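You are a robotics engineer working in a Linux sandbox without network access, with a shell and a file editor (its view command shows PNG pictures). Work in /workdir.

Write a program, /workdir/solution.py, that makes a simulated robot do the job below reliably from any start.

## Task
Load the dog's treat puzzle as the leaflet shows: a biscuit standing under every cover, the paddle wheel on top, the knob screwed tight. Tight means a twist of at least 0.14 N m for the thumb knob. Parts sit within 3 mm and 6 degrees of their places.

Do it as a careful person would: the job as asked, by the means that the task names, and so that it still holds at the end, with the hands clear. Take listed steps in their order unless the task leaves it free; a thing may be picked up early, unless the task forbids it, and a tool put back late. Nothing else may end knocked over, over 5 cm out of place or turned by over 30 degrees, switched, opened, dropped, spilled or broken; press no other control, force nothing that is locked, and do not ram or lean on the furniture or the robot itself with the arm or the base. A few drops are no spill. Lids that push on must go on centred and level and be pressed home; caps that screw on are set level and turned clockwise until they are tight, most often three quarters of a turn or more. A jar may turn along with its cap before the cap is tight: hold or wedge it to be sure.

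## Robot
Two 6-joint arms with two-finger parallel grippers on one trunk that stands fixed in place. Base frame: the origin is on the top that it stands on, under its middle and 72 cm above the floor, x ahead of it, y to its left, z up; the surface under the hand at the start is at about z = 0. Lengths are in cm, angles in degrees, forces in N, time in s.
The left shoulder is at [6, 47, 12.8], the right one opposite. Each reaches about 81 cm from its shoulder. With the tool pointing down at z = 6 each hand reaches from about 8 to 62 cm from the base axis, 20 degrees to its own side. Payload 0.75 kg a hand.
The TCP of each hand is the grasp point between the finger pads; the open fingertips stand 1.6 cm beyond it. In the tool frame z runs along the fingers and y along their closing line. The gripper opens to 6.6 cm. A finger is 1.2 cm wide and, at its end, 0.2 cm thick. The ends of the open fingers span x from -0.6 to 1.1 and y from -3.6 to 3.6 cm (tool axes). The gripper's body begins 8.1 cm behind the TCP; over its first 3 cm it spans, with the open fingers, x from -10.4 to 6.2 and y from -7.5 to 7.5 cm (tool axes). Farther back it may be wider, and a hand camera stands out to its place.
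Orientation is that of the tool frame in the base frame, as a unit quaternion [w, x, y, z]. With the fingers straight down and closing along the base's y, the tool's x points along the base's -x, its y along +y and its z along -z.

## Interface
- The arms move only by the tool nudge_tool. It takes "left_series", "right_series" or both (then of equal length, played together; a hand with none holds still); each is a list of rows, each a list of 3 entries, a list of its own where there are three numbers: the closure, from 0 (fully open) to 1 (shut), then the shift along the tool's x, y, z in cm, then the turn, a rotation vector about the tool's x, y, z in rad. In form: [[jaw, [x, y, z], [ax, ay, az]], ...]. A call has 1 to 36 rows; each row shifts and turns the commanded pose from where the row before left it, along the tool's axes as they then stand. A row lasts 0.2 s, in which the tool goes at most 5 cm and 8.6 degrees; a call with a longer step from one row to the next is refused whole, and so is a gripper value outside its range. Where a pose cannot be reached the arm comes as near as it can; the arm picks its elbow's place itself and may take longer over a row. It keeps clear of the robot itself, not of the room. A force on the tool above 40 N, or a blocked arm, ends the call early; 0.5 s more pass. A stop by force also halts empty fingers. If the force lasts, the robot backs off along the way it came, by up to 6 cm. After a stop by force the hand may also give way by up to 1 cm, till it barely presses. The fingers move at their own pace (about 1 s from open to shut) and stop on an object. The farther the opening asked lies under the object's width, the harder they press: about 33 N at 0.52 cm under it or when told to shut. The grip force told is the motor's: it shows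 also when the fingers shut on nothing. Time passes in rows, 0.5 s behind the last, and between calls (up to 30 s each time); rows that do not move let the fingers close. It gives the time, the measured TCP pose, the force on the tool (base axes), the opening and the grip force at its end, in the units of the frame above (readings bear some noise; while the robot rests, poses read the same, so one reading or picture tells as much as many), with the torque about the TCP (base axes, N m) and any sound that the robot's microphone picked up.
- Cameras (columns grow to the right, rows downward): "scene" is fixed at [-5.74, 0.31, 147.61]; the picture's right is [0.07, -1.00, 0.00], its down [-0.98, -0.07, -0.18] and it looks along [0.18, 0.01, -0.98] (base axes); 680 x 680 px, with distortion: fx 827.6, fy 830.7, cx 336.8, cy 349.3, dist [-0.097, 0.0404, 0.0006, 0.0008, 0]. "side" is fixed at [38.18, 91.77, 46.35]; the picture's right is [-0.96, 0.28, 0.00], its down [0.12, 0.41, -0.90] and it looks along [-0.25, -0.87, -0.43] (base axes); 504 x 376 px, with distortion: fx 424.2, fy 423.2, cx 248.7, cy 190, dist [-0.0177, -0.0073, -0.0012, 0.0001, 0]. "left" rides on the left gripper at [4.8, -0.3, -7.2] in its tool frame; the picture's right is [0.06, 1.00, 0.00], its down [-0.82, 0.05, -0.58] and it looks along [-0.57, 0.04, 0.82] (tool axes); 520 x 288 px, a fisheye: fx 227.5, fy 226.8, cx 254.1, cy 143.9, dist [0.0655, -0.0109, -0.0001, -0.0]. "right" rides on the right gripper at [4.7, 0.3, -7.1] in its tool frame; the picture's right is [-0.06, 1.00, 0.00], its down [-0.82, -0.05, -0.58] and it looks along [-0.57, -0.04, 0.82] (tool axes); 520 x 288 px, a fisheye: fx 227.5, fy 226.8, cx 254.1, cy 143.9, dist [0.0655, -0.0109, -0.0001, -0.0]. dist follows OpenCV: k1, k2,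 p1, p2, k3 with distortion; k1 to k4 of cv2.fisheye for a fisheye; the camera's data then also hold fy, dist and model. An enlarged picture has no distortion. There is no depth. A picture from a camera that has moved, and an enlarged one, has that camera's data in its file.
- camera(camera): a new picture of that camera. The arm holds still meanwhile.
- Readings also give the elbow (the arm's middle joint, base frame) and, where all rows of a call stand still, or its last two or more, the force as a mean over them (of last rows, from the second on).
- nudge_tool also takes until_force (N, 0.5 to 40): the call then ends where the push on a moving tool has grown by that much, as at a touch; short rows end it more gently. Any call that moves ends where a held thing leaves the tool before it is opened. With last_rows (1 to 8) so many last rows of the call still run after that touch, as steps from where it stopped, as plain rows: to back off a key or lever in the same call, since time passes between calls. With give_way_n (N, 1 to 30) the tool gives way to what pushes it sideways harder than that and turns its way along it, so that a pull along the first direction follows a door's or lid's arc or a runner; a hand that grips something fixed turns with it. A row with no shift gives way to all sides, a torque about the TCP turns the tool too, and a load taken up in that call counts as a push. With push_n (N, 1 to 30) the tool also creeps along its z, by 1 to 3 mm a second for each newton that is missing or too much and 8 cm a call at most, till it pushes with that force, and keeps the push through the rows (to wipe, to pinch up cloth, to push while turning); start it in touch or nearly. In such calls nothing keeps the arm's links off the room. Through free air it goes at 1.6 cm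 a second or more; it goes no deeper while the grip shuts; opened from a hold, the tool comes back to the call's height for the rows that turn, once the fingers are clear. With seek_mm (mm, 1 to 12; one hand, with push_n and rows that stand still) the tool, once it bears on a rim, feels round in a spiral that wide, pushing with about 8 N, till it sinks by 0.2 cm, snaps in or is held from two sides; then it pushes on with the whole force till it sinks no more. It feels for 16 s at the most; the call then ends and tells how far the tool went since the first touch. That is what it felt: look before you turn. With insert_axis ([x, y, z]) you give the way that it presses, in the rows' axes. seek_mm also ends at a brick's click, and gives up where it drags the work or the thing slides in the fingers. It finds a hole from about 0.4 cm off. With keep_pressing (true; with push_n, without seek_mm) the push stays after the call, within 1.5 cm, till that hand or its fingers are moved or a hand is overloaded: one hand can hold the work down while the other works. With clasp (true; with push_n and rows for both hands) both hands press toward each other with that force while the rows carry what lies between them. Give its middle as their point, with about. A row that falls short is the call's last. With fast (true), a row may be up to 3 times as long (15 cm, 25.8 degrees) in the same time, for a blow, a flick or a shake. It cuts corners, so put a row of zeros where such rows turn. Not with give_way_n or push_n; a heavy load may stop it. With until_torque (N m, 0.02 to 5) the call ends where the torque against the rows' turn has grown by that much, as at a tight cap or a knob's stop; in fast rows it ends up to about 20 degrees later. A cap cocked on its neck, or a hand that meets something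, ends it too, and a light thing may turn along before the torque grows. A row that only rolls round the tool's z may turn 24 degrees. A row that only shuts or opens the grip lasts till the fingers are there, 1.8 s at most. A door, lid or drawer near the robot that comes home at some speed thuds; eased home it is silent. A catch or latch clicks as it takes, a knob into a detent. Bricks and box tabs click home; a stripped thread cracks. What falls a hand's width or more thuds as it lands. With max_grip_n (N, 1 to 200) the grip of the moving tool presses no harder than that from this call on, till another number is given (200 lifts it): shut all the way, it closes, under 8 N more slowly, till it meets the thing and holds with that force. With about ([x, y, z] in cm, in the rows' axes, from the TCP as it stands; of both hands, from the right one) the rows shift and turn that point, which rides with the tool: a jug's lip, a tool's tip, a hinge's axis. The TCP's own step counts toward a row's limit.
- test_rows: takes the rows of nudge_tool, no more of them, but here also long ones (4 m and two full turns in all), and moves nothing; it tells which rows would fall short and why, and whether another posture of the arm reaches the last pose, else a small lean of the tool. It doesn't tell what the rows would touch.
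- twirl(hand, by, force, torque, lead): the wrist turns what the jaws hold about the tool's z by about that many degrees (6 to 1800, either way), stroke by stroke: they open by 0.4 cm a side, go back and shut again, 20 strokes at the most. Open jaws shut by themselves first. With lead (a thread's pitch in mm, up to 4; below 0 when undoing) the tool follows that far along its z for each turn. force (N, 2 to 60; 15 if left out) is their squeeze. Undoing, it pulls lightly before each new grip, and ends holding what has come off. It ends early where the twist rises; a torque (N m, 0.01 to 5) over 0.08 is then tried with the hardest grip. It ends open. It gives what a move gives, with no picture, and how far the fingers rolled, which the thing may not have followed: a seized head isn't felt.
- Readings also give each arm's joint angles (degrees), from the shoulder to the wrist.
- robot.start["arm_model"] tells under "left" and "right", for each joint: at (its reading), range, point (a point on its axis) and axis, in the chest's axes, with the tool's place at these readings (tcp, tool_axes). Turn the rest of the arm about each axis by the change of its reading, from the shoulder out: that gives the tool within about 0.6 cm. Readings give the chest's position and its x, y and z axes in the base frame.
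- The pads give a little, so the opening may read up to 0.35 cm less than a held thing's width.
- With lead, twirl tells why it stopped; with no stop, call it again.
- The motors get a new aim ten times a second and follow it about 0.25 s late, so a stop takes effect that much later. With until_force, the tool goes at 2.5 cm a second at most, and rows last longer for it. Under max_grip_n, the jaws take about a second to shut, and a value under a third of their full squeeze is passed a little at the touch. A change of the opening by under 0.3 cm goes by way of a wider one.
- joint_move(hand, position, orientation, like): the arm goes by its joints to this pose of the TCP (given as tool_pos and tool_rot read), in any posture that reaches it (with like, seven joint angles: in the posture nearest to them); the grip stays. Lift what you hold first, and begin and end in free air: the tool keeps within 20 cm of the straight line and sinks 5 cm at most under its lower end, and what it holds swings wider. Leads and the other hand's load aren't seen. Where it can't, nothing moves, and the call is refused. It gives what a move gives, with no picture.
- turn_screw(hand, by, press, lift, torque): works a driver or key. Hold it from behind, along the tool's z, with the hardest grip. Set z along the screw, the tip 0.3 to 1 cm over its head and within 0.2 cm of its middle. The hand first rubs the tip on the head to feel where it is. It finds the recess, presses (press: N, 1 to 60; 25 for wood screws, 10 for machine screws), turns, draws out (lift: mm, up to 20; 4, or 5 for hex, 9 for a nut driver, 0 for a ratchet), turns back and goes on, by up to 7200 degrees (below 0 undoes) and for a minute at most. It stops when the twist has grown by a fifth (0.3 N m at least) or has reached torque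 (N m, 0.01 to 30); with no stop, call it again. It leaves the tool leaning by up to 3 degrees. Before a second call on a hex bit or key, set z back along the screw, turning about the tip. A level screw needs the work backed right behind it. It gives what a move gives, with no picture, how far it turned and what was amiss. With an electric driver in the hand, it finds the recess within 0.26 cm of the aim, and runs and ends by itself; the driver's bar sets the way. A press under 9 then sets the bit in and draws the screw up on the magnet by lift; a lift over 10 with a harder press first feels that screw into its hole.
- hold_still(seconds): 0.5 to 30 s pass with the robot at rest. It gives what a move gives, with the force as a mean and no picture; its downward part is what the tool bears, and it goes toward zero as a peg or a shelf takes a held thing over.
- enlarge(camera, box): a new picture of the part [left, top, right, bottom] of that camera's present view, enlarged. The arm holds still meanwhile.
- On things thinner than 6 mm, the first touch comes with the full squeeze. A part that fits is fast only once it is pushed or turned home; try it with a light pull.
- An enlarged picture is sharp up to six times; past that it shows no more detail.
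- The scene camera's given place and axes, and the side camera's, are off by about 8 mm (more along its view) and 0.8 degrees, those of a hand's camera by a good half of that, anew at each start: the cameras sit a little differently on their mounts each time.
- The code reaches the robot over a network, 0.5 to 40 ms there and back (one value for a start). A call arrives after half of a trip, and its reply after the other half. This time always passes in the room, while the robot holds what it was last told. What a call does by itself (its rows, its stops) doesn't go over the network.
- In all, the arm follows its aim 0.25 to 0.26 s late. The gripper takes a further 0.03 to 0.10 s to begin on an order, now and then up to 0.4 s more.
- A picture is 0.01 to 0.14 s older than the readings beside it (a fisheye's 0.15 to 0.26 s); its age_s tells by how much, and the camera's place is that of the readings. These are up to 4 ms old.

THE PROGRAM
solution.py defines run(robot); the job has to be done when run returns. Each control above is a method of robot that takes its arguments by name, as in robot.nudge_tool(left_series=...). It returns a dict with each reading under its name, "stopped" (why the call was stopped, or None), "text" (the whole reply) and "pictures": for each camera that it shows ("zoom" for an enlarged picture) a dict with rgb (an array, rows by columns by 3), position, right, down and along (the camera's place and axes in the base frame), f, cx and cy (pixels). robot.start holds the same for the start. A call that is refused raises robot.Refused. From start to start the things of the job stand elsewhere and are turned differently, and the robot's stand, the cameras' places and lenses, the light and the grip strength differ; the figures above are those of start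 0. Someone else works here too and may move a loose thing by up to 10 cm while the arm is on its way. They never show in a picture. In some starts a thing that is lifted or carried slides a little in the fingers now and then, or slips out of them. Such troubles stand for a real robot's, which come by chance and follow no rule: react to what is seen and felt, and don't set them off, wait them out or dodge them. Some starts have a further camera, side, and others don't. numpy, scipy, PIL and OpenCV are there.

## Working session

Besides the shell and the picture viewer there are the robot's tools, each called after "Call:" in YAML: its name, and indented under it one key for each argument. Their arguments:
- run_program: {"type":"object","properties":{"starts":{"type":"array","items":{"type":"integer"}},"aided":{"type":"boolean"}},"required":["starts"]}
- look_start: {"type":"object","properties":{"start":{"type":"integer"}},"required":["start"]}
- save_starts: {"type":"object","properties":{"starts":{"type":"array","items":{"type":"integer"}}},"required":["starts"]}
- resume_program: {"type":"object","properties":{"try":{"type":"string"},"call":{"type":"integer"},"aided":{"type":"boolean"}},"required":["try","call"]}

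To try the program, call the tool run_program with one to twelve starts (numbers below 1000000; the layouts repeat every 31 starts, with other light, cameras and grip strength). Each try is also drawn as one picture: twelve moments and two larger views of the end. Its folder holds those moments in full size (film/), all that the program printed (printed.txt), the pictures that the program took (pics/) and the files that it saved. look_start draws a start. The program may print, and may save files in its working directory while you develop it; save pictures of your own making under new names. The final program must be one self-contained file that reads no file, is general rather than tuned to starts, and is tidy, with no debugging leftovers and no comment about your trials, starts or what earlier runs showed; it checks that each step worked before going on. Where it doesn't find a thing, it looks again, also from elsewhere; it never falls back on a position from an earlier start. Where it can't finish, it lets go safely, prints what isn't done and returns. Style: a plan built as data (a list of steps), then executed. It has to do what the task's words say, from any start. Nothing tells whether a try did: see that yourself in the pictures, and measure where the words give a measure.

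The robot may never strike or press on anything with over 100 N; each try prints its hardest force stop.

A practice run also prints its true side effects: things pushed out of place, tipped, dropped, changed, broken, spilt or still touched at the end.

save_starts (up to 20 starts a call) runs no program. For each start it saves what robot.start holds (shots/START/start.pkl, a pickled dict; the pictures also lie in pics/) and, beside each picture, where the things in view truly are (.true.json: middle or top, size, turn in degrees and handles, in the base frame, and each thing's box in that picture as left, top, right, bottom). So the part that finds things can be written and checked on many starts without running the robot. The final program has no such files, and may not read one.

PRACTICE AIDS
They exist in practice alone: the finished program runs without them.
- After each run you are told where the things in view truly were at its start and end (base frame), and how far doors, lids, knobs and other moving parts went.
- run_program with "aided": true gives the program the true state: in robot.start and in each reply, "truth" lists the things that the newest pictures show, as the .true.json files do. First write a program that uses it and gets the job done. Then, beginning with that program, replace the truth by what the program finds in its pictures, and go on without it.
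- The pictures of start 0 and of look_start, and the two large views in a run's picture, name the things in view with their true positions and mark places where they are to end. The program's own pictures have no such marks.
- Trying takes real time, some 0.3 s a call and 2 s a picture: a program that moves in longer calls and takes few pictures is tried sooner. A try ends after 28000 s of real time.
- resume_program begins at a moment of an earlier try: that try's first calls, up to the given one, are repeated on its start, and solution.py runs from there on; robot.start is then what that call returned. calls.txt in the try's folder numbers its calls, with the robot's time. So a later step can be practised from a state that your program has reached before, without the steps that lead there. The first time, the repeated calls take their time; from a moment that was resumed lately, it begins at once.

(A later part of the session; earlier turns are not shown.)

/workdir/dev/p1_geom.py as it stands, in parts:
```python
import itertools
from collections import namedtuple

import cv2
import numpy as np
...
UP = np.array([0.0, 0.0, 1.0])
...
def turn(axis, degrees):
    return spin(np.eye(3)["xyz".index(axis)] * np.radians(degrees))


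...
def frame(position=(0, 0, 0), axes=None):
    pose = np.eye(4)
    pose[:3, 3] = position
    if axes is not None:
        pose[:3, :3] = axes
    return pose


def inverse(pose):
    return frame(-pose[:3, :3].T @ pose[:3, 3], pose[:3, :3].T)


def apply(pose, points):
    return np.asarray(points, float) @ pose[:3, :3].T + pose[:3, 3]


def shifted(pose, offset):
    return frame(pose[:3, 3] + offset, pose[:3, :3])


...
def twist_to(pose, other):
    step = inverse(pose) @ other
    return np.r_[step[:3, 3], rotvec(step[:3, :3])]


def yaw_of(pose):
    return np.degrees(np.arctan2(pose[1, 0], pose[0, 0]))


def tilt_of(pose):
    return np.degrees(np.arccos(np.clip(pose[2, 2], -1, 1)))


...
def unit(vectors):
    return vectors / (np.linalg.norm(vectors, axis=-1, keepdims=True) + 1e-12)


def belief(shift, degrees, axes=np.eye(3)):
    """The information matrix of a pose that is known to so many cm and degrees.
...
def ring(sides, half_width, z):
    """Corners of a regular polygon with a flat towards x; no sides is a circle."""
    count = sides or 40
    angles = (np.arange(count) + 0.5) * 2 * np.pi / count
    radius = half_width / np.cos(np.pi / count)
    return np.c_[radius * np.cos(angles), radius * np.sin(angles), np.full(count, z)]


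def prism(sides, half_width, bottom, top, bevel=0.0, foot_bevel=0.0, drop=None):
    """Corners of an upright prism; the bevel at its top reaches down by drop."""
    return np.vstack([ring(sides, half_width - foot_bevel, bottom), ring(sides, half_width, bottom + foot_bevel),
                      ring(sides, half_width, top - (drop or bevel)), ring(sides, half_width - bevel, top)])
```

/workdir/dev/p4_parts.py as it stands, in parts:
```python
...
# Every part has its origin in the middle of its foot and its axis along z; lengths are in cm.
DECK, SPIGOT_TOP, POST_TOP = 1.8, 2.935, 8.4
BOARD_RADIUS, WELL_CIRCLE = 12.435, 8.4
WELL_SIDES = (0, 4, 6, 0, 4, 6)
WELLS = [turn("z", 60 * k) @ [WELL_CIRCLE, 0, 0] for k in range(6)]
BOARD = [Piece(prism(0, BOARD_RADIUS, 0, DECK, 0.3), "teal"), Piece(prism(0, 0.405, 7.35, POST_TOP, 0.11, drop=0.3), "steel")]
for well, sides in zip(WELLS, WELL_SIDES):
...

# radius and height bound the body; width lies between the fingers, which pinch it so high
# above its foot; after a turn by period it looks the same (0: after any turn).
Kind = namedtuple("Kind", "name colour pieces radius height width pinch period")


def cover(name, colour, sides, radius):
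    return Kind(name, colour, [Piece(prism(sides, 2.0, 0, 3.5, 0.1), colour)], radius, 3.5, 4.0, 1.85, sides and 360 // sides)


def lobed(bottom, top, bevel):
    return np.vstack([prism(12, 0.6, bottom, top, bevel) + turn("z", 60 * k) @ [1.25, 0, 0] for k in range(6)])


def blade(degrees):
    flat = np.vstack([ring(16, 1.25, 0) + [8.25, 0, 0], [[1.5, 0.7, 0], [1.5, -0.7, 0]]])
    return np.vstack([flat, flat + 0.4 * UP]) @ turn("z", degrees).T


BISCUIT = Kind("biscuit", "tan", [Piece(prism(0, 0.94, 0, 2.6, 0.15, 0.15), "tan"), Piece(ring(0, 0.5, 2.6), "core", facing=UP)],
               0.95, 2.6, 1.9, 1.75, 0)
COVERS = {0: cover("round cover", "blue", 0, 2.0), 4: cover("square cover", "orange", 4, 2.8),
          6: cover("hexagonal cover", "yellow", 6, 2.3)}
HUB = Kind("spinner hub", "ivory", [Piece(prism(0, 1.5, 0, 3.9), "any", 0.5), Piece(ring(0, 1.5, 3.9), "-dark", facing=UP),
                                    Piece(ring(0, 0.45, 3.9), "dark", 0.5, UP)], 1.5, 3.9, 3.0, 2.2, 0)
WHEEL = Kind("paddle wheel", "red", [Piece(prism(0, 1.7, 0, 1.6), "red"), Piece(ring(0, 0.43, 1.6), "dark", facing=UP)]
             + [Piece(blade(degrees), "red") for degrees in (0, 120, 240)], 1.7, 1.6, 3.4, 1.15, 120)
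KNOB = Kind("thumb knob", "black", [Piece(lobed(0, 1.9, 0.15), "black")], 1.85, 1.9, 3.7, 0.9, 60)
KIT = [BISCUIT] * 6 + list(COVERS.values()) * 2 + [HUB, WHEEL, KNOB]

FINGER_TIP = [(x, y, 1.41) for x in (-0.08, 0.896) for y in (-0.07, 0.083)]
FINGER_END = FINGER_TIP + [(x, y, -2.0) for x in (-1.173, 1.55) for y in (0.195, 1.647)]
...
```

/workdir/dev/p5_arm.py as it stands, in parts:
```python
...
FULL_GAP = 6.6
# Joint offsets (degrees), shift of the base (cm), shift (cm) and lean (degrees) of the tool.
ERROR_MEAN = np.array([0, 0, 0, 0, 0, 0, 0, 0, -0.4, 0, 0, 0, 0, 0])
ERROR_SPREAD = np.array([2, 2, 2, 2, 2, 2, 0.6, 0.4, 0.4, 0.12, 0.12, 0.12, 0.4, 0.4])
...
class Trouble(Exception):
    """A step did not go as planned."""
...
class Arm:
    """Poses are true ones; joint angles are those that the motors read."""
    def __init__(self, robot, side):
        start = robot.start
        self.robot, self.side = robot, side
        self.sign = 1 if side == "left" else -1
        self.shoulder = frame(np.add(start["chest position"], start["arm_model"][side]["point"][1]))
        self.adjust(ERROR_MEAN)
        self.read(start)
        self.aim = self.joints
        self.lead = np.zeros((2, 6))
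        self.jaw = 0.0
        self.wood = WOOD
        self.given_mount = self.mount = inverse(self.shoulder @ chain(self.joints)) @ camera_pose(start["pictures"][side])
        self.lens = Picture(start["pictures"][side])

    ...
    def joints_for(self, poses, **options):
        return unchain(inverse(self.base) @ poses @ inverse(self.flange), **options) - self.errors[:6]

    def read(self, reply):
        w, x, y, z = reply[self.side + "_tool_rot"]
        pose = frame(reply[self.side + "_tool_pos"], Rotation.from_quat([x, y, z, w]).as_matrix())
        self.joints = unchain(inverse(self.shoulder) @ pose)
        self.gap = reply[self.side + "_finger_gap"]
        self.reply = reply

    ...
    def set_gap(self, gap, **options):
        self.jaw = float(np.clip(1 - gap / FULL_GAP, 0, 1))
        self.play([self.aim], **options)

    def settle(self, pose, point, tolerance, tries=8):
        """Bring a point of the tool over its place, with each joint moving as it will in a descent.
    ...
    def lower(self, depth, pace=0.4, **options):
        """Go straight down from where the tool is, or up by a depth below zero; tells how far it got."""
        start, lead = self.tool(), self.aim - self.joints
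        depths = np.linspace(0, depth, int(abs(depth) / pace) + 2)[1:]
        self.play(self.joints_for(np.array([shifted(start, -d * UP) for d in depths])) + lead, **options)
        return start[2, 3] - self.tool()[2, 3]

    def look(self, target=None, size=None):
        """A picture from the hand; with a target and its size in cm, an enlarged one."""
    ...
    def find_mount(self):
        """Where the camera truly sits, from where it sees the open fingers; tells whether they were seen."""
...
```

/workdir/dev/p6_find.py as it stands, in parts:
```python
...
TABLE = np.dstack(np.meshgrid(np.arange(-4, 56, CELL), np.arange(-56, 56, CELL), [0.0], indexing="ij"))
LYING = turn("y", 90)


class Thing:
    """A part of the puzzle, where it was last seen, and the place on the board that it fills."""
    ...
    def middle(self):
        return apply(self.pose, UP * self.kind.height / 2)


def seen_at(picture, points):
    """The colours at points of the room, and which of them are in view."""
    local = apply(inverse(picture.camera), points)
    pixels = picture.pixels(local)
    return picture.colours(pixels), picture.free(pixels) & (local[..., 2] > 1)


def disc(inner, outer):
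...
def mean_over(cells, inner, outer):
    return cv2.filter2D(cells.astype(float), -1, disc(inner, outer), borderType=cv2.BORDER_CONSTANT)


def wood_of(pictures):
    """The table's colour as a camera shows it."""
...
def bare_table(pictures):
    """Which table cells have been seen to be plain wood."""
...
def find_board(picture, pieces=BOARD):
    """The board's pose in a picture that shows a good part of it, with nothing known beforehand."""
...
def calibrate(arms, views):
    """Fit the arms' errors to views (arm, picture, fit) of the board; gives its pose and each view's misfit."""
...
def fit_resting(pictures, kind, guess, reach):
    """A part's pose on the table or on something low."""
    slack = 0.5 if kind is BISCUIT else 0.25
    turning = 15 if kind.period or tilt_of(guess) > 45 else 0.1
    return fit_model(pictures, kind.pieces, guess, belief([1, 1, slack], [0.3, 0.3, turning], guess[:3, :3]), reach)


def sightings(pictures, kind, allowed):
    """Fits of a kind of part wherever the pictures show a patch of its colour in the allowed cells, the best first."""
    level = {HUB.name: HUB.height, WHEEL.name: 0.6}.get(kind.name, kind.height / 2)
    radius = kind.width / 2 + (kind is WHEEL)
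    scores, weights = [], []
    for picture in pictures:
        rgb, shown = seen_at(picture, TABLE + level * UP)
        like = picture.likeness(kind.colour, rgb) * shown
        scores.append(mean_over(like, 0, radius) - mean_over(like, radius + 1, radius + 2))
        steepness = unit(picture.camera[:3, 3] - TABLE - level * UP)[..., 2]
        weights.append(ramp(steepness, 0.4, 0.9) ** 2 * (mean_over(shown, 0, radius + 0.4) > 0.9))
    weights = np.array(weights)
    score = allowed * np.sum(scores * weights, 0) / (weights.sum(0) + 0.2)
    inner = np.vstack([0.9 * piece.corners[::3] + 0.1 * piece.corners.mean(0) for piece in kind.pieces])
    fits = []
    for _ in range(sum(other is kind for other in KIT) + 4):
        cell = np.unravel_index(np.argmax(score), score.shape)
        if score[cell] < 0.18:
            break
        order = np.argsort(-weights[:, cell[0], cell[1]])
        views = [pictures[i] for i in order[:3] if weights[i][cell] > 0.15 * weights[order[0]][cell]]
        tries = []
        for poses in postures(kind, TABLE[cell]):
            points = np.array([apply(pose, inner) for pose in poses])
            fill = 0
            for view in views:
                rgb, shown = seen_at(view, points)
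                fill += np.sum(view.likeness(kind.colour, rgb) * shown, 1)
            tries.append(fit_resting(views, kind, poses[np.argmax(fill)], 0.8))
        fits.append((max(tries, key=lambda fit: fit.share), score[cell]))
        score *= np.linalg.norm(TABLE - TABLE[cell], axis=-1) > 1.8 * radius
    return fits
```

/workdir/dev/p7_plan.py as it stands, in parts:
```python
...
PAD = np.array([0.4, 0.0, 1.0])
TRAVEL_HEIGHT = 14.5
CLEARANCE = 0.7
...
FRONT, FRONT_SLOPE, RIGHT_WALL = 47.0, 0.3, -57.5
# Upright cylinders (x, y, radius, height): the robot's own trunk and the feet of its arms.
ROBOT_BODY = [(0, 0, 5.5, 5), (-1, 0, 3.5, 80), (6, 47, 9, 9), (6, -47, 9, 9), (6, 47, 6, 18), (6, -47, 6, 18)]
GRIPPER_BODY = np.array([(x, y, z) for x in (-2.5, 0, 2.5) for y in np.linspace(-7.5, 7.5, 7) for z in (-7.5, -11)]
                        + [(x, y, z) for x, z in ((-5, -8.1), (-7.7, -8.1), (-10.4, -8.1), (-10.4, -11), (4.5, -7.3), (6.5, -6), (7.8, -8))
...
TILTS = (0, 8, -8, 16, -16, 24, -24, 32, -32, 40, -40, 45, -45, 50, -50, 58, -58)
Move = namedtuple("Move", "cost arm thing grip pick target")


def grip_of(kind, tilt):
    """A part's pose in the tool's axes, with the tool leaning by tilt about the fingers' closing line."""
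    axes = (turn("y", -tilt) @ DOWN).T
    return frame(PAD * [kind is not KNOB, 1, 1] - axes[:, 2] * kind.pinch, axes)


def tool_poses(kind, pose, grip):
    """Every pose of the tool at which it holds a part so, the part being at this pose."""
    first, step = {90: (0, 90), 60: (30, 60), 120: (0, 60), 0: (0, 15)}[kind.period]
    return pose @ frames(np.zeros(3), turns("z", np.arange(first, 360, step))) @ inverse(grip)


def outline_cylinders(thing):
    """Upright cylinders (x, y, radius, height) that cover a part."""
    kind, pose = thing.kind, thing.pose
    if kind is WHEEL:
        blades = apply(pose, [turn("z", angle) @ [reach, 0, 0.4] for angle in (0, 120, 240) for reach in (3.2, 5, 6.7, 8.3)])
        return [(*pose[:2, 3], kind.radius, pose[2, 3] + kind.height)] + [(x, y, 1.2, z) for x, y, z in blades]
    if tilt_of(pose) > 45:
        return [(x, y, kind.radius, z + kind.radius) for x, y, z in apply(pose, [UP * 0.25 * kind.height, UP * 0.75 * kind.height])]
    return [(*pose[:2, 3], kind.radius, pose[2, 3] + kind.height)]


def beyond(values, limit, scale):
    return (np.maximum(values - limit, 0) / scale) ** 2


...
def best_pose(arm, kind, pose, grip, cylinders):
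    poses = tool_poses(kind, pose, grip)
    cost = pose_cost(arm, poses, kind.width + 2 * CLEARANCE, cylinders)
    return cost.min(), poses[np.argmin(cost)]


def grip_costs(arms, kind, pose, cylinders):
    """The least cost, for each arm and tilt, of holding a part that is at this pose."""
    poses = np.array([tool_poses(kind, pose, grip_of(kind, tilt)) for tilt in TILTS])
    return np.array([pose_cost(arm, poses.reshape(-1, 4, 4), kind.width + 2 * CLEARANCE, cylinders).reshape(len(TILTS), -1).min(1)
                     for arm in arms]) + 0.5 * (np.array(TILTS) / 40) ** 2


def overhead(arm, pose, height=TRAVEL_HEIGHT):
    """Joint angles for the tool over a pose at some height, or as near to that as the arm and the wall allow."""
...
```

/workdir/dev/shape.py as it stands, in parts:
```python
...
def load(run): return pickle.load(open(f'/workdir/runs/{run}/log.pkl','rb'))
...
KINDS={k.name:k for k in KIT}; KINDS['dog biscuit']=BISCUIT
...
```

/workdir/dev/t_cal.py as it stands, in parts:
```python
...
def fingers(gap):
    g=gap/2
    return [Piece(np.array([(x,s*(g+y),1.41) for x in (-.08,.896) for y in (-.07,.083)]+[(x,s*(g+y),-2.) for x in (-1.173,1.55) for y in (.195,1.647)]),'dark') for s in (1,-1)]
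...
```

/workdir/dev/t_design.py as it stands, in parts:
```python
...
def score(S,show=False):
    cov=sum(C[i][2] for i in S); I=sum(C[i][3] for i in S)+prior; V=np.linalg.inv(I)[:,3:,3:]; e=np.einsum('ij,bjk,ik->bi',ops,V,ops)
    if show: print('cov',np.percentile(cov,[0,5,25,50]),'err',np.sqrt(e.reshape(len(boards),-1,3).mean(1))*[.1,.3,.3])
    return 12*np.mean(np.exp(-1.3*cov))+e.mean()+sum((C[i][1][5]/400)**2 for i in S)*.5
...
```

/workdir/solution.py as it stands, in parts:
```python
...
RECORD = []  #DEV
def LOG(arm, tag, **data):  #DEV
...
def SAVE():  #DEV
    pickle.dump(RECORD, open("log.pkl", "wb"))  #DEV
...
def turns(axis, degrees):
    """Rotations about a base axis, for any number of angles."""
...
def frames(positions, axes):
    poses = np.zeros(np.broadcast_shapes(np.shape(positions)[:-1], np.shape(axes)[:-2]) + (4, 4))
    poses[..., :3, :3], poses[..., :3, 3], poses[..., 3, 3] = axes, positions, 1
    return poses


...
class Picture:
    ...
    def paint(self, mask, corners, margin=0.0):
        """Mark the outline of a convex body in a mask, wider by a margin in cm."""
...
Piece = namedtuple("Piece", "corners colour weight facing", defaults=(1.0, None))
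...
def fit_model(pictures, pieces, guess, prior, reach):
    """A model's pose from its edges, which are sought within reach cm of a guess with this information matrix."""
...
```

```bash
cd /workdir; python3 - <<'E'
s=open('dev/p4_parts.py').read()
s=s.replace("DECK, SPIGOT_TOP, POST_TOP = 1.8, 2.935, 8.4","DECK, SPIGOT_TOP, POST_TOP = 2.0, 3.135, 8.5").replace("prism(0, 0.405, 7.35, POST_TOP","prism(0, 0.405, 7.55, POST_TOP")
s=s.replace("ring(16, 1.25, 0) + [8.25, 0, 0], [[1.5, 0.7, 0], [1.5, -0.7, 0]]","ring(24, 1.52, 0) + [8.42, 0, 0], [[1.3, 0.87, 0], [1.3, -0.87, 0]]").replace("flat + 0.4 * UP","flat + 0.5 * UP")
s=s.replace("Piece(prism(0, 1.7, 0, 1.6)","Piece(prism(0, 1.84, 0, 1.6)").replace("1.7, 1.6, 3.4, 1.15, 120)","1.85, 1.6, 3.7, 1.2, 120)")
s=s.replace("lobed(0, 1.9, 0.15)","lobed(0.45, 1.9, 0.15)").replace("1.85, 1.9, 3.7, 0.9, 60)","1.85, 1.9, 3.7, 1.0, 60)").replace("prism(sides, 2.0, 0, 3.5, 0.1)","prism(sides, 1.96, 0, 3.45, 0.1)")
s=s.replace('''FINGER_TIP = ''','''# Where a part's foot belongs on the board, and the height of what it has to pass on its way down.
Place = namedtuple("Place", "kind foot threshold")
WELL_PLACES = [Place(BISCUIT, (*well[:2], DECK), SPIGOT_TOP) for well in WELLS]
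COVER_PLACES = [Place(COVERS[sides], (*well[:2], DECK), DECK + BISCUIT.height) for well, sides in zip(WELLS, WELL_SIDES)]
HUB_PLACE = Place(HUB, (0, 0, DECK), POST_TOP)
WHEEL_PLACE = Place(WHEEL, (0, 0, DECK + HUB.height), POST_TOP)
KNOB_PLACE = Place(KNOB, (0, 0, DECK + HUB.height + WHEEL.height), POST_TOP)

FINGER_TIP = ''',1)
s=s.replace('''Kind = namedtuple("Kind", "name colour pieces radius height width pinch period")
''','''Kind = namedtuple("Kind", "name colour pieces radius height width pinch period")
''')
old=s[s.index("# radius and height bound"):s.index("def cover(")]
s=s.replace(old,'''

@dataclass(eq=False)
class Kind:
    name: str
    colour: str
    pieces: list
    radius: float  # of the circle round its body
    height: float
    width: float  # between the fingers
    pinch: float  # the height at which the fingers take it
    period: int  # it looks the same after this turn; 0 for any turn


''').replace("\n\n\n\n@dataclass","\n\n\n@dataclass")
open('dev/p4_parts.py','w').write(s)
s=open('dev/p1_geom.py').read()
s=s.replace("import itertools\nfrom collections import namedtuple\n","from collections import namedtuple\nfrom dataclasses import dataclass\n")
open('dev/p1_geom.py','w').write(s)
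s=open('dev/p5_arm.py').read()
s=s.replace("0, 0, -0.4, 0, 0","0, 0, -0.2, 0, 0")
s=s.replace("        self.jaw = 0.0\n","        self.jaw = 0.0\n        self.held = self.grip = None\n")
open('dev/p5_arm.py','w').write(s)
s=open('dev/p6_find.py').read()
s=s.replace('''{HUB.name: HUB.height, WHEEL.name: 0.6}.get(kind.name,''','''{HUB: HUB.height, WHEEL: 0.6}.get(kind,''')
s=s.replace("for _ in range(sum(other is kind for other in KIT) + 4):","for _ in range(KIT.count(kind) + 6):")
s=s.replace('''        fits.append((max(tries, key=lambda fit: fit.share), score[cell]))
''','''        fits.append(max(tries, key=lambda fit: fit.share))
''').replace('''1.8 * radius
    return fits
''','''1.8 * radius
        if sum(fit.share > 0.7 for fit in fits) >= wanted:
            break
    return sorted((fit for fit in fits if fit.share > 0.45 and fit.seen > 20), key=lambda fit: -fit.share)[:wanted]


def loose_parts(pictures, board, wanted):
    """The parts that lie about on the table, of the kinds in a list; the most striking colours come first."""
    allowed = (TABLE[..., 0] < 53) & (np.linalg.norm(TABLE - board[:3, 3], axis=-1) > BOARD_RADIUS)
    for x, y, radius, _ in ROBOT_BODY:
        allowed &= np.hypot(TABLE[..., 0] - x, TABLE[..., 1] - y) > radius
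    things = []
    for kind in (WHEEL, *COVERS.values(), KNOB, HUB, BISCUIT):
        for fit in sightings(pictures, kind, allowed, wanted.count(kind)) if kind in wanted else []:
            things.append(Thing(kind, fit.pose))
            LOG(None, "found", name=kind.name, fit=fit)  #DEV
            for x, y, radius, _ in things[-1].cylinders():
                allowed &= np.hypot(TABLE[..., 0] - x, TABLE[..., 1] - y) > radius + 0.5
    return things
''').replace("def sightings(pictures, kind, allowed):","def sightings(pictures, kind, allowed, wanted):").replace("range(KIT.count(kind) + 6)","range(wanted + 8)")
p=open('dev/p7_plan.py').read()
oc=p[p.index('def outline_cylinders'):p.index('def beyond')]
p=p.replace(oc,'')
body=p[p.index('# Upright cylinders (x, y, radius, height): the robot'):p.index('GRIPPER_BODY = ')]
p=p.replace(body,'')
s=s.replace('LYING = turn("y", 90)\n','LYING = turn("y", 90)\n'+body)
s=s.replace('''        return apply(self.pose, UP * self.kind.height / 2)
''','''        return apply(self.pose, UP * self.kind.height / 2)

    def cylinders(self):
        """Upright cylinders (x, y, radius, height) that cover it."""
        kind, pose = self.kind, self.pose
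        if tilt_of(pose) > 45:
            return [(x, y, kind.radius, z + kind.radius) for x, y, z in apply(pose, np.outer([0.25, 0.75], UP * kind.height))]
        blades = [turn("z", angle) @ [reach, 0, 0.5] for angle in (0, 120, 240) for reach in (3.2, 5, 6.7, 8.4) if kind is WHEEL]
        return [(*pose[:2, 3], kind.radius, pose[2, 3] + kind.height)] + [(*apply(pose, b)[:2], 1.3, apply(pose, b)[2]) for b in blades]
''')
open('dev/p6_find.py','w').write(s)
p=p.replace('Move = namedtuple("Move", "cost arm thing grip pick target")\n','')
p+='''

def nearest(poses, pose):
    return poses[np.argmin(np.linalg.norm((poses - pose)[:, :3, :3], axis=(1, 2)))]


def route(arm, pose):
    """Waypoints from where the tool is to a pose: up, across above everything, and down."""
    here, goal = arm.tool(), arm.joints_for(pose, reach=60.4)
    step = twist_to(here, pose)
    if np.linalg.norm((pose - here)[:2, 3]) < 3.5 and np.linalg.norm(step[3:]) < 0.2:
        return [goal]
    first, last = overhead(arm, here), overhead(arm, pose)
    across = [overhead(arm, arm.tool(joints)) for joints in np.linspace(first, last, 7)[1:-1]]
    low = [arm.joints_for(shifted(end, UP * np.clip(TRAVEL_HEIGHT - end[2, 3], 0, 3.5)), reach=60.4) for end in (here, pose)]
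    return [low[0], first, *across, last, low[1], goal]
'''
open('dev/p7_plan.py','w').write(p)
E
cat > dev/p8_job.py <<'E'

# ---------------------------------------------------------------- the job

# Postures of the right arm (the left one mirrors them): out of the way, and a round of views over its half of the table.
PARKED = (14, -13, 98, 0, 95, 14)
SURVEY = [(27, -2, 98, 2, 113, 34), (9, -14, 107, 23, 95, 70), (55, -7, 100, 24, 81, 102), (55, 27, 60, 29, 95, 60),
          (68, 35, 40, 24, 117, 66), (51, 38, 42, 0, 115, 1), (75, 13, 74, 0, 93, -45), (48, 1, 97, 0, 82, -52),
          (43, 1, 95, -22, 103, -22)]
GRIP_FORCE = 15
# Above this cost a part is first set down elsewhere and taken anew, if that costs less.
AWKWARD = 6.0
Move = namedtuple("Move", "cost arm thing grip target place")


def mirrored(arm, joints):
    return np.array(joints, float) * [-arm.sign, 1, 1, -arm.sign, 1, -arm.sign]


def levelled(pose):
    return frame([*pose[:2, 3], 0], turn("z", yaw_of(pose)))


class Job:
    def __init__(self, robot):
        self.arms = [Arm(robot, "left"), Arm(robot, "right")]
        self.board = self.bare = None
        self.things = []

    # ------------------------------------------------------------ what is known

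    def seated(self):
        return [thing for thing in self.things if thing.place]

    def vacant(self, places):
        return [place for place in places if all(thing.place is not place for thing in self.things)]

    def set_board(self, pose):
        self.board = levelled(pose)
        for thing in self.seated():
            thing.pose = self.board @ frame(thing.place.foot)

    def board_model(self):
        """The board as it looks with the parts that are on it."""
        return BOARD + [Piece(piece.corners + thing.place.foot, piece.colour if thing.kind in COVERS.values() else None, 0.1)
                        for thing in self.seated() for piece in thing.kind.pieces if piece.facing is None]

    def obstacles(self, thing=None, place=None):
        """Upright cylinders round everything but a part and the place that it goes to."""
        x, y = self.board[:2, 3]
        around = [(x, y, 1.0, POST_TOP)] + [(*apply(self.board, well)[:2], 2.0, SPIGOT_TOP) for well in WELLS]
        around += [cylinder for other in self.things if other is not thing for cylinder in other.cylinders()]
        if place:
            foot = apply(self.board, place.foot)
            around = [cylinder for cylinder in around if np.hypot(*(cylinder[:2] - foot[:2])) > 1]
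        return ROBOT_BODY + [(x, y, BOARD_RADIUS, DECK)] + around

    # ------------------------------------------------------------ looking round

    def park(self, arm):
        joints = mirrored(arm, PARKED)
        if np.abs(arm.joints - joints).max() > 5:
            arm.move(route(arm, arm.tool(joints)))

    def use(self, arm):
        for other in self.arms:
            if other is not arm:
                self.park(other)

    def survey(self):
        """Pictures of the whole table from both hands, as pairs (arm, picture)."""
        views = []
        for arm in self.arms:
            self.use(arm)
            self.park(arm)
            for joints in SURVEY:
                arm.move([mirrored(arm, joints)], rest=2)
                views.append((arm, arm.look()))
            arm.move([mirrored(arm, PARKED)])
        return views

    def get_ready(self):
        """Find where the cameras sit and how the arms err, then the board and the parts."""
        for arm in self.arms:
            arm.move([mirrored(arm, PARKED)], rest=1)
            for joints in SURVEY[:4]:
                if arm.find_mount():
                    break
                arm.move([mirrored(arm, joints)], rest=1)
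        for _ in range(3):
            views = self.survey()
            for arm in self.arms:
                arm.wood = wood_of([picture for owner, picture in views if owner is arm])
            for arm, picture in views:
                picture.wood = arm.wood
            sights = [(arm, picture, find_board(picture)) for arm, picture in views]
            sights = [sight for sight in sights if sight[2].share > 0.7 and sight[2].seen > 150]
            if any(sum(sight[0] is arm for sight in sights) < 3 for arm in self.arms):
                continue
            board, misfits = calibrate(self.arms, sights)
            LOG(None, "calibrated", board=board, misfits=misfits)  #DEV
            if np.mean(misfits < 2.5) > 0.8:
                for arm, picture in views:
                    picture.camera = arm.tool(picture.joints) @ arm.mount
                self.set_board(board)
                return self.take_stock([picture for _, picture in views])
        raise Trouble("the board was not seen clearly")

    def take_stock(self, pictures):
        wanted = list(KIT)
        for thing in self.seated():
            wanted.remove(thing.kind)
        self.things = self.seated() + loose_parts(pictures, self.board, wanted)
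        self.bare = bare_table(pictures)

    def look_again(self):
        """Find the board and the loose parts anew."""
        pictures = [picture for _, picture in self.survey()]
        fit = fit_model(pictures, self.board_model(), self.board, belief([1, 1, 0.1], [0.1, 0.1, 4]), 1.2)
        if fit.share < 0.5:
            fit = max((find_board(picture, self.board_model()) for picture in pictures), key=lambda fit: fit.seen * fit.share ** 4)
            fit = fit._replace(pose=nearest(fit.pose @ frames(np.zeros(3), turns("z", [0, 180])), self.board))
        if fit.share > 0.5:
            self.set_board(fit.pose)
        self.take_stock(pictures)

    # ------------------------------------------------------------ choosing

    def costs_at(self, kind, pose, obstacles, place=None):
        costs = grip_costs(self.arms, kind, pose, obstacles)
        if place is KNOB_PLACE:
            costs[:, 1:] = np.inf
        return np.minimum(costs, 200)

    def move_for(self, thing, costs, target, place):
        arm, tilt = np.unravel_index(np.argmin(costs), costs.shape)
        return Move(costs.min(), self.arms[arm], thing, grip_of(thing.kind, TILTS[tilt]), target, place)

    def free_spots(self, thing):
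        """Poses on bare table with room for a part and the fingers round it, the nearest to it first."""
        room = thing.kind.radius + (8.5 if thing.kind is WHEEL else 1.5)
        spots = TABLE[::8, ::8][(mean_over(self.bare, 0, room) > 0.93)[::8, ::8]]
        spots = spots[(spots[:, 0] > 10) & (spots[:, 0] < FRONT - 4) & (np.abs(spots[:, 1]) < 45)]
        for x, y, radius, _ in self.obstacles(thing):
            spots = spots[np.hypot(spots[:, 0] - x, spots[:, 1] - y) > radius + room + 0.5]
        return [frame(spot) for spot in spots[np.argsort(np.linalg.norm(spots - thing.middle(), axis=1))]]

    def choose(self, places):
        """The next move: parts are matched to the places so that no awkward pair is left over."""
        things = [thing for thing in self.things if not thing.place and any(place.kind is thing.kind for place in places)]
        if not things:
            raise Trouble(f"no loose {places[0].kind.name} was found")
        picks = [self.costs_at(thing.kind, thing.pose, self.obstacles(thing)) for thing in things]
        puts = [self.costs_at(place.kind, self.board @ frame(place.foot), self.obstacles(None, place), place) for place in places]
        table = np.array([[min((pick + put).min(), 20) if thing.kind is place.kind else 1e3 for place, put in zip(places, puts)]
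                          for thing, pick in zip(things, picks)])
        i, j = min(zip(*linear_sum_assignment(table)), key=lambda pair: table[pair] - 4 * (tilt_of(things[pair[0]].pose) > 45))
        thing, place = things[i], places[j]
        move = self.move_for(thing, picks[i] + puts[j], self.board @ frame(place.foot), place)
        if move.cost > AWKWARD:
            for spot in self.free_spots(thing)[:30]:
                there = self.costs_at(thing.kind, spot, self.obstacles(thing))
                relay = self.move_for(thing, picks[i] + there + (there + puts[j]).min() + 2.5, spot, None)
                move = min(move, relay, key=lambda option: option.cost)
        LOG(None, "choose", name=thing.kind.name, cost=move.cost, side_=move.arm.side, grip=move.grip, pose=thing.pose, target=move.target, relay=move.place is None)  #DEV
        if move.cost > 60:
            raise Trouble(f"there is no way to bring the {thing.kind.name} to its place")
        return move

    # ------------------------------------------------------------ handling

    def pick(self, move):
        arm, thing, kind = move.arm, move.thing, move.thing.kind
        self.use(arm)
        _, pose = best_pose(arm, kind, thing.pose, move.grip, self.obstacles(thing))
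        rise = max(cylinder[3] for cylinder in thing.cylinders()) - apply(pose, PAD)[2] + 1.7
        arm.jaw = 0.0
        arm.move(route(arm, shifted(pose, (rise + 1.0) * UP)), rest=2)
        picture = arm.look() if kind is WHEEL else arm.look(thing.middle(), 2 * kind.radius + 4)
        fit = fit_resting([picture], kind, thing.pose, 0.7)
        if fit.share < 0.5:
            raise Trouble(f"the {kind.name} is no longer where it was")
        thing.pose = fit.pose
        pose = nearest(tool_poses(kind, thing.pose, move.grip), pose)
        arm.jaw = 1 - (kind.width + 2 * CLEARANCE) / FULL_GAP
        if arm.settle(shifted(pose, rise * UP), PAD, 0.12) > 0.4:
            raise Trouble(f"the {arm.side} hand does not get over the {kind.name}")
        arm.lower(arm.tool()[2, 3] - pose[2, 3])
        if arm.tool()[2, 3] - pose[2, 3] > 0.6:
            raise Trouble(f"the fingers met something beside the {kind.name}")
        arm.set_gap(0, max_grip_n=GRIP_FORCE)
        if not -0.6 < arm.gap - kind.width < 0.4:
            raise Trouble(f"the fingers did not close on the {kind.name}")
        found = inverse(arm.tool()) @ thing.pose
        arm.held, arm.grip = thing, frame(found[:3, 3] * [1, 0, 1], move.grip[:3, :3])

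    def check_grip(self, arm, picture):
        """Measure how the part sits in the fingers."""
        kind, tool = arm.held.kind, arm.tool(picture.joints)
        for reach in (0.5, 1.3):
            fit = fit_model([picture], kind.pieces, tool @ arm.grip, belief([0.4, 0.06, 0.4], [0.5, 6 * reach, 0.5], arm.grip[:3, :3]), reach)
            if fit.share > 0.5:
                arm.grip = inverse(tool) @ fit.pose
                return fit.pose
        raise Trouble(f"the {kind.name} is not seen in the hand")

    def aim(self, arm, place):
        """Look at the held part and the board together; gives the pose at which the part belongs."""
        kind = arm.held.kind
        pictures = [arm.look(apply(arm.tool() @ arm.grip, UP * kind.height / 3), 2 * kind.radius + 5), arm.look()]
        pose = self.check_grip(arm, pictures[0])
        for picture in pictures:
            for piece in kind.pieces:
                picture.paint(picture.blocked, apply(inverse(picture.camera) @ pose, piece.corners), 0.1)
        fit = fit_model(pictures, self.board_model(), self.board, belief([0.5, 0.5, 0.15], [0.25, 0.25, 2]), 0.6)
        if fit.share < 0.5:
            raise Trouble("the board is no longer where it was")
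        self.set_board(fit.pose)
        return fit.pose @ frame(place.foot)

    def insert(self, arm, place):
        """Lower the held part into its place."""
        kind = arm.held.kind
        _, pose = best_pose(arm, kind, self.board @ frame(place.foot), arm.grip, self.obstacles(arm.held, place))
        rise = place.threshold - place.foot[2] + 0.8
        # The post's tip shows only beside a part that is held over it.
        aside = -2.6 * unit(pose[:3, 0] * [1, 1, 0]) * (place.threshold == POST_TOP)
        for _ in range(4):
            arm.move(route(arm, shifted(pose, (rise + 0.4) * UP + aside)), rest=2)
            target = self.aim(arm, place)
            pose = nearest(tool_poses(kind, target, arm.grip), pose)
            if arm.settle(shifted(pose, rise * UP), arm.grip[:3, 3], 0.05) > 0.3:
                raise Trouble(f"the {arm.side} hand does not get over the place of the {kind.name}")
            arm.lower(arm.tool()[2, 3] - pose[2, 3] - 0.05)
            seen = self.check_grip(arm, arm.look(apply(target, UP * kind.height / 2), 2 * kind.radius + 4))
            LOG(arm, "inserted", name=kind.name, target=target, seen=seen, grip=arm.grip, goal=pose)  #DEV
            if seen[2, 3] - target[2, 3] < 0.5 or kind is KNOB:
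                return
            arm.lower(arm.tool()[2, 3] - pose[2, 3] - rise, pace=0.6)
        raise Trouble(f"the {kind.name} does not go into its place")

    def release(self, arm):
        width = arm.held.kind.width if arm.held else arm.gap
        arm.held = None
        arm.set_gap(width + 2 * CLEARANCE + 0.3)
        arm.lower(-3.0, pace=0.8)

    def set_down(self, arm, spot):
        """Stand the held part on the table."""
        thing = arm.held
        _, pose = best_pose(arm, thing.kind, spot, arm.grip, self.obstacles(thing))
        arm.move(route(arm, shifted(pose, 2 * UP)), rest=2)
        self.check_grip(arm, arm.look(apply(arm.tool() @ arm.grip, UP * thing.kind.height / 2), 2 * thing.kind.radius + 4))
        pose = nearest(tool_poses(thing.kind, spot, arm.grip), pose)
        arm.settle(shifted(pose, 1.5 * UP), arm.grip[:3, 3], 0.3)
        arm.lower(arm.tool()[2, 3] - pose[2, 3] + 0.1)
        thing.pose = levelled(arm.tool() @ arm.grip)
        self.release(arm)

    def carry(self, move):
        self.pick(move)
        if move.place is None:
            return self.set_down(move.arm, move.target)
        self.insert(move.arm, move.place)
        self.release(move.arm)
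        move.thing.place = move.place
        self.set_board(self.board)

    def clear_hands(self):
        """Set down what is still held, and open the hands."""
        for arm in self.arms:
            if arm.held and arm.gap > 0.5 * arm.held.kind.width:
                self.set_down(arm, self.free_spots(arm.held)[0])
            elif arm.jaw > 0.9:
                self.release(arm)
            arm.jaw = 0.0

    def fill(self, places):
        """Bring a fitting part to each of these places."""
        setbacks = 0
        for _ in range(3 * len(places) + 6):
            if not self.vacant(places) or setbacks > 5:
                break
            try:
                self.carry(self.choose(self.vacant(places)))
            except Trouble as trouble:
                print("Trying again:", trouble)
                LOG(None, "trouble", text=str(trouble))  #DEV
                setbacks += 1
                self.clear_hands()
                self.look_again()
        if self.vacant(places):
            raise Trouble(f"{len(self.vacant(places))} of its places are still empty")

    def withdraw(self):
        for arm in self.arms:
            arm.jaw = 0.0
            self.park(arm)


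PLAN = [
    ("find the board and the parts", Job.get_ready, ()),
    ("stand a biscuit in every well", Job.fill, (WELL_PLACES,)),
    ("put a cover over every biscuit", Job.fill, (COVER_PLACES,)),
    ("slide the hub onto the post", Job.fill, ([HUB_PLACE],)),
    ("put the paddle wheel on top", Job.fill, ([WHEEL_PLACE],)),
    ("set the knob on the post", Job.fill, ([KNOB_PLACE],)),
    ("take the hands away", Job.withdraw, ()),
]


def run(robot):
    signal.alarm(2000); RECORD.append(dict(tag="start", truth=robot.start.get("truth"))); LOG.fits = True  #DEV
    job = Job(robot)
    try:  #DEV
        work(job)  #DEV
    finally:  #DEV
        SAVE()  #DEV
def work(job):  #DEV
    for number, (_, step, arguments) in enumerate(PLAN):
        try:
            step(job, *arguments)
        except Trouble as trouble:
            print(f"Stopped: {trouble}. Not done:", "; ".join(name for name, _, _ in PLAN[number:]))
            return
E
cat > dev/build.sh <<'E'
#!/bin/bash
cd /workdir
if [ "$1" = final ]; then cat dev/p[1-9]_*.py | grep -v '#DEV' > solution.py; else cat dev/p[0-9]_*.py > solution.py; fi
python3 -m py_compile solution.py
E
chmod +x dev/build.sh; dev/build.sh
cat > dev/t_det.py <<'E'
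from shape import *
import time
for n in map(int,sys.argv[1:]):
    pics,truth,B=pickle.load(open(f'/tmp/sur{n}.pkl','rb')); t0=time.time(); RECORD.clear()
    for p in pics: p.camera=shifted(p.camera,.2*UP)
    th=loose_parts(pics,B,KIT); out=[]
    for x,e in zip(th,RECORD):
        T=[t for t in truth if KINDS.get(t['name']) is x.kind]; t=min(T,key=lambda t:np.hypot(*(x.middle()-t['centre'])[:2])); d=np.hypot(*(x.middle()-t['centre'])[:2])
        out.append('%s%.2f%s'%(x.kind.name[0],e['fit'][2],'' if d<(3 if x.kind is WHEEL else 1) and abs(tilt_of(x.pose)-t['tilt'])<30 else 'BAD'))
    print(n,len(th),'%.0fs'%(time.time()-t0),*out)
    cv2.imwrite(f'/tmp/bare{n}.png',np.dstack([bare_table(pics)[::-1,::-1]*255]*3).astype(np.uint8))
E
cd dev; export OMP_NUM_THREADS=1 OPENBLAS_NUM_THREADS=1; (timeout 550 python3 t_det.py 0 2 5 7 > /tmp/a.txt &  timeout 550 python3 t_det.py 14 16 17 19 >/tmp/b.txt; wait); cat /tmp/a.txt /tmp/b.txt; cd ..; python3 mont.py m.png 4 400 /tmp/bare*.png
```

```text
0 15 11s p0.90 r0.96 r0.95 s0.96 s0.90 h0.95 h0.93 t0.76 s0.56 b0.99 b0.96 b0.94 b0.85 b0.84 b0.70
2 15 12s p0.91 r1.00 r0.99 s0.88 s0.84 h0.98 h0.92 t0.98 s0.62 b0.96 b0.92 b0.91 b0.90 b0.86 b0.74
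5 15 10s p0.80 r1.00 r0.95 s0.96 s0.79 h0.94 h0.76 t0.91 s0.71 b0.93 b0.89 b0.86 b0.78 b0.74 b0.70
7 14 12s p0.85 r1.00 r0.99 s0.94BAD s0.86 h0.93 h0.92 t0.99 b0.95 b0.93 b0.85 b0.83 b0.66 b0.65
14 15 10s p0.91 r1.00 r0.99 s0.86 s0.75 h0.98 h0.88 t1.00 s0.72 b0.97 b0.94 b0.93 b0.92 b0.87 b0.82
16 15 11s p0.89 r1.00 r0.97 s0.90 s0.83 h0.92 h0.90 t0.77 s0.70 b1.00 b0.99 b0.90 b0.84 b0.84 b0.79
17 15 12s p0.90 r1.00 r0.88 s0.92 s0.90 h0.93 h0.90 t0.93 s0.57 b0.95 b0.92 b0.92 b0.89 b0.85 b0.76
19 15 11s p0.88 r0.99 r0.96 s0.99 s0.83 h0.98 h0.94 t0.80 s0.74 b0.99 b0.94 b0.92 b0.86 b0.84 b0.75
```

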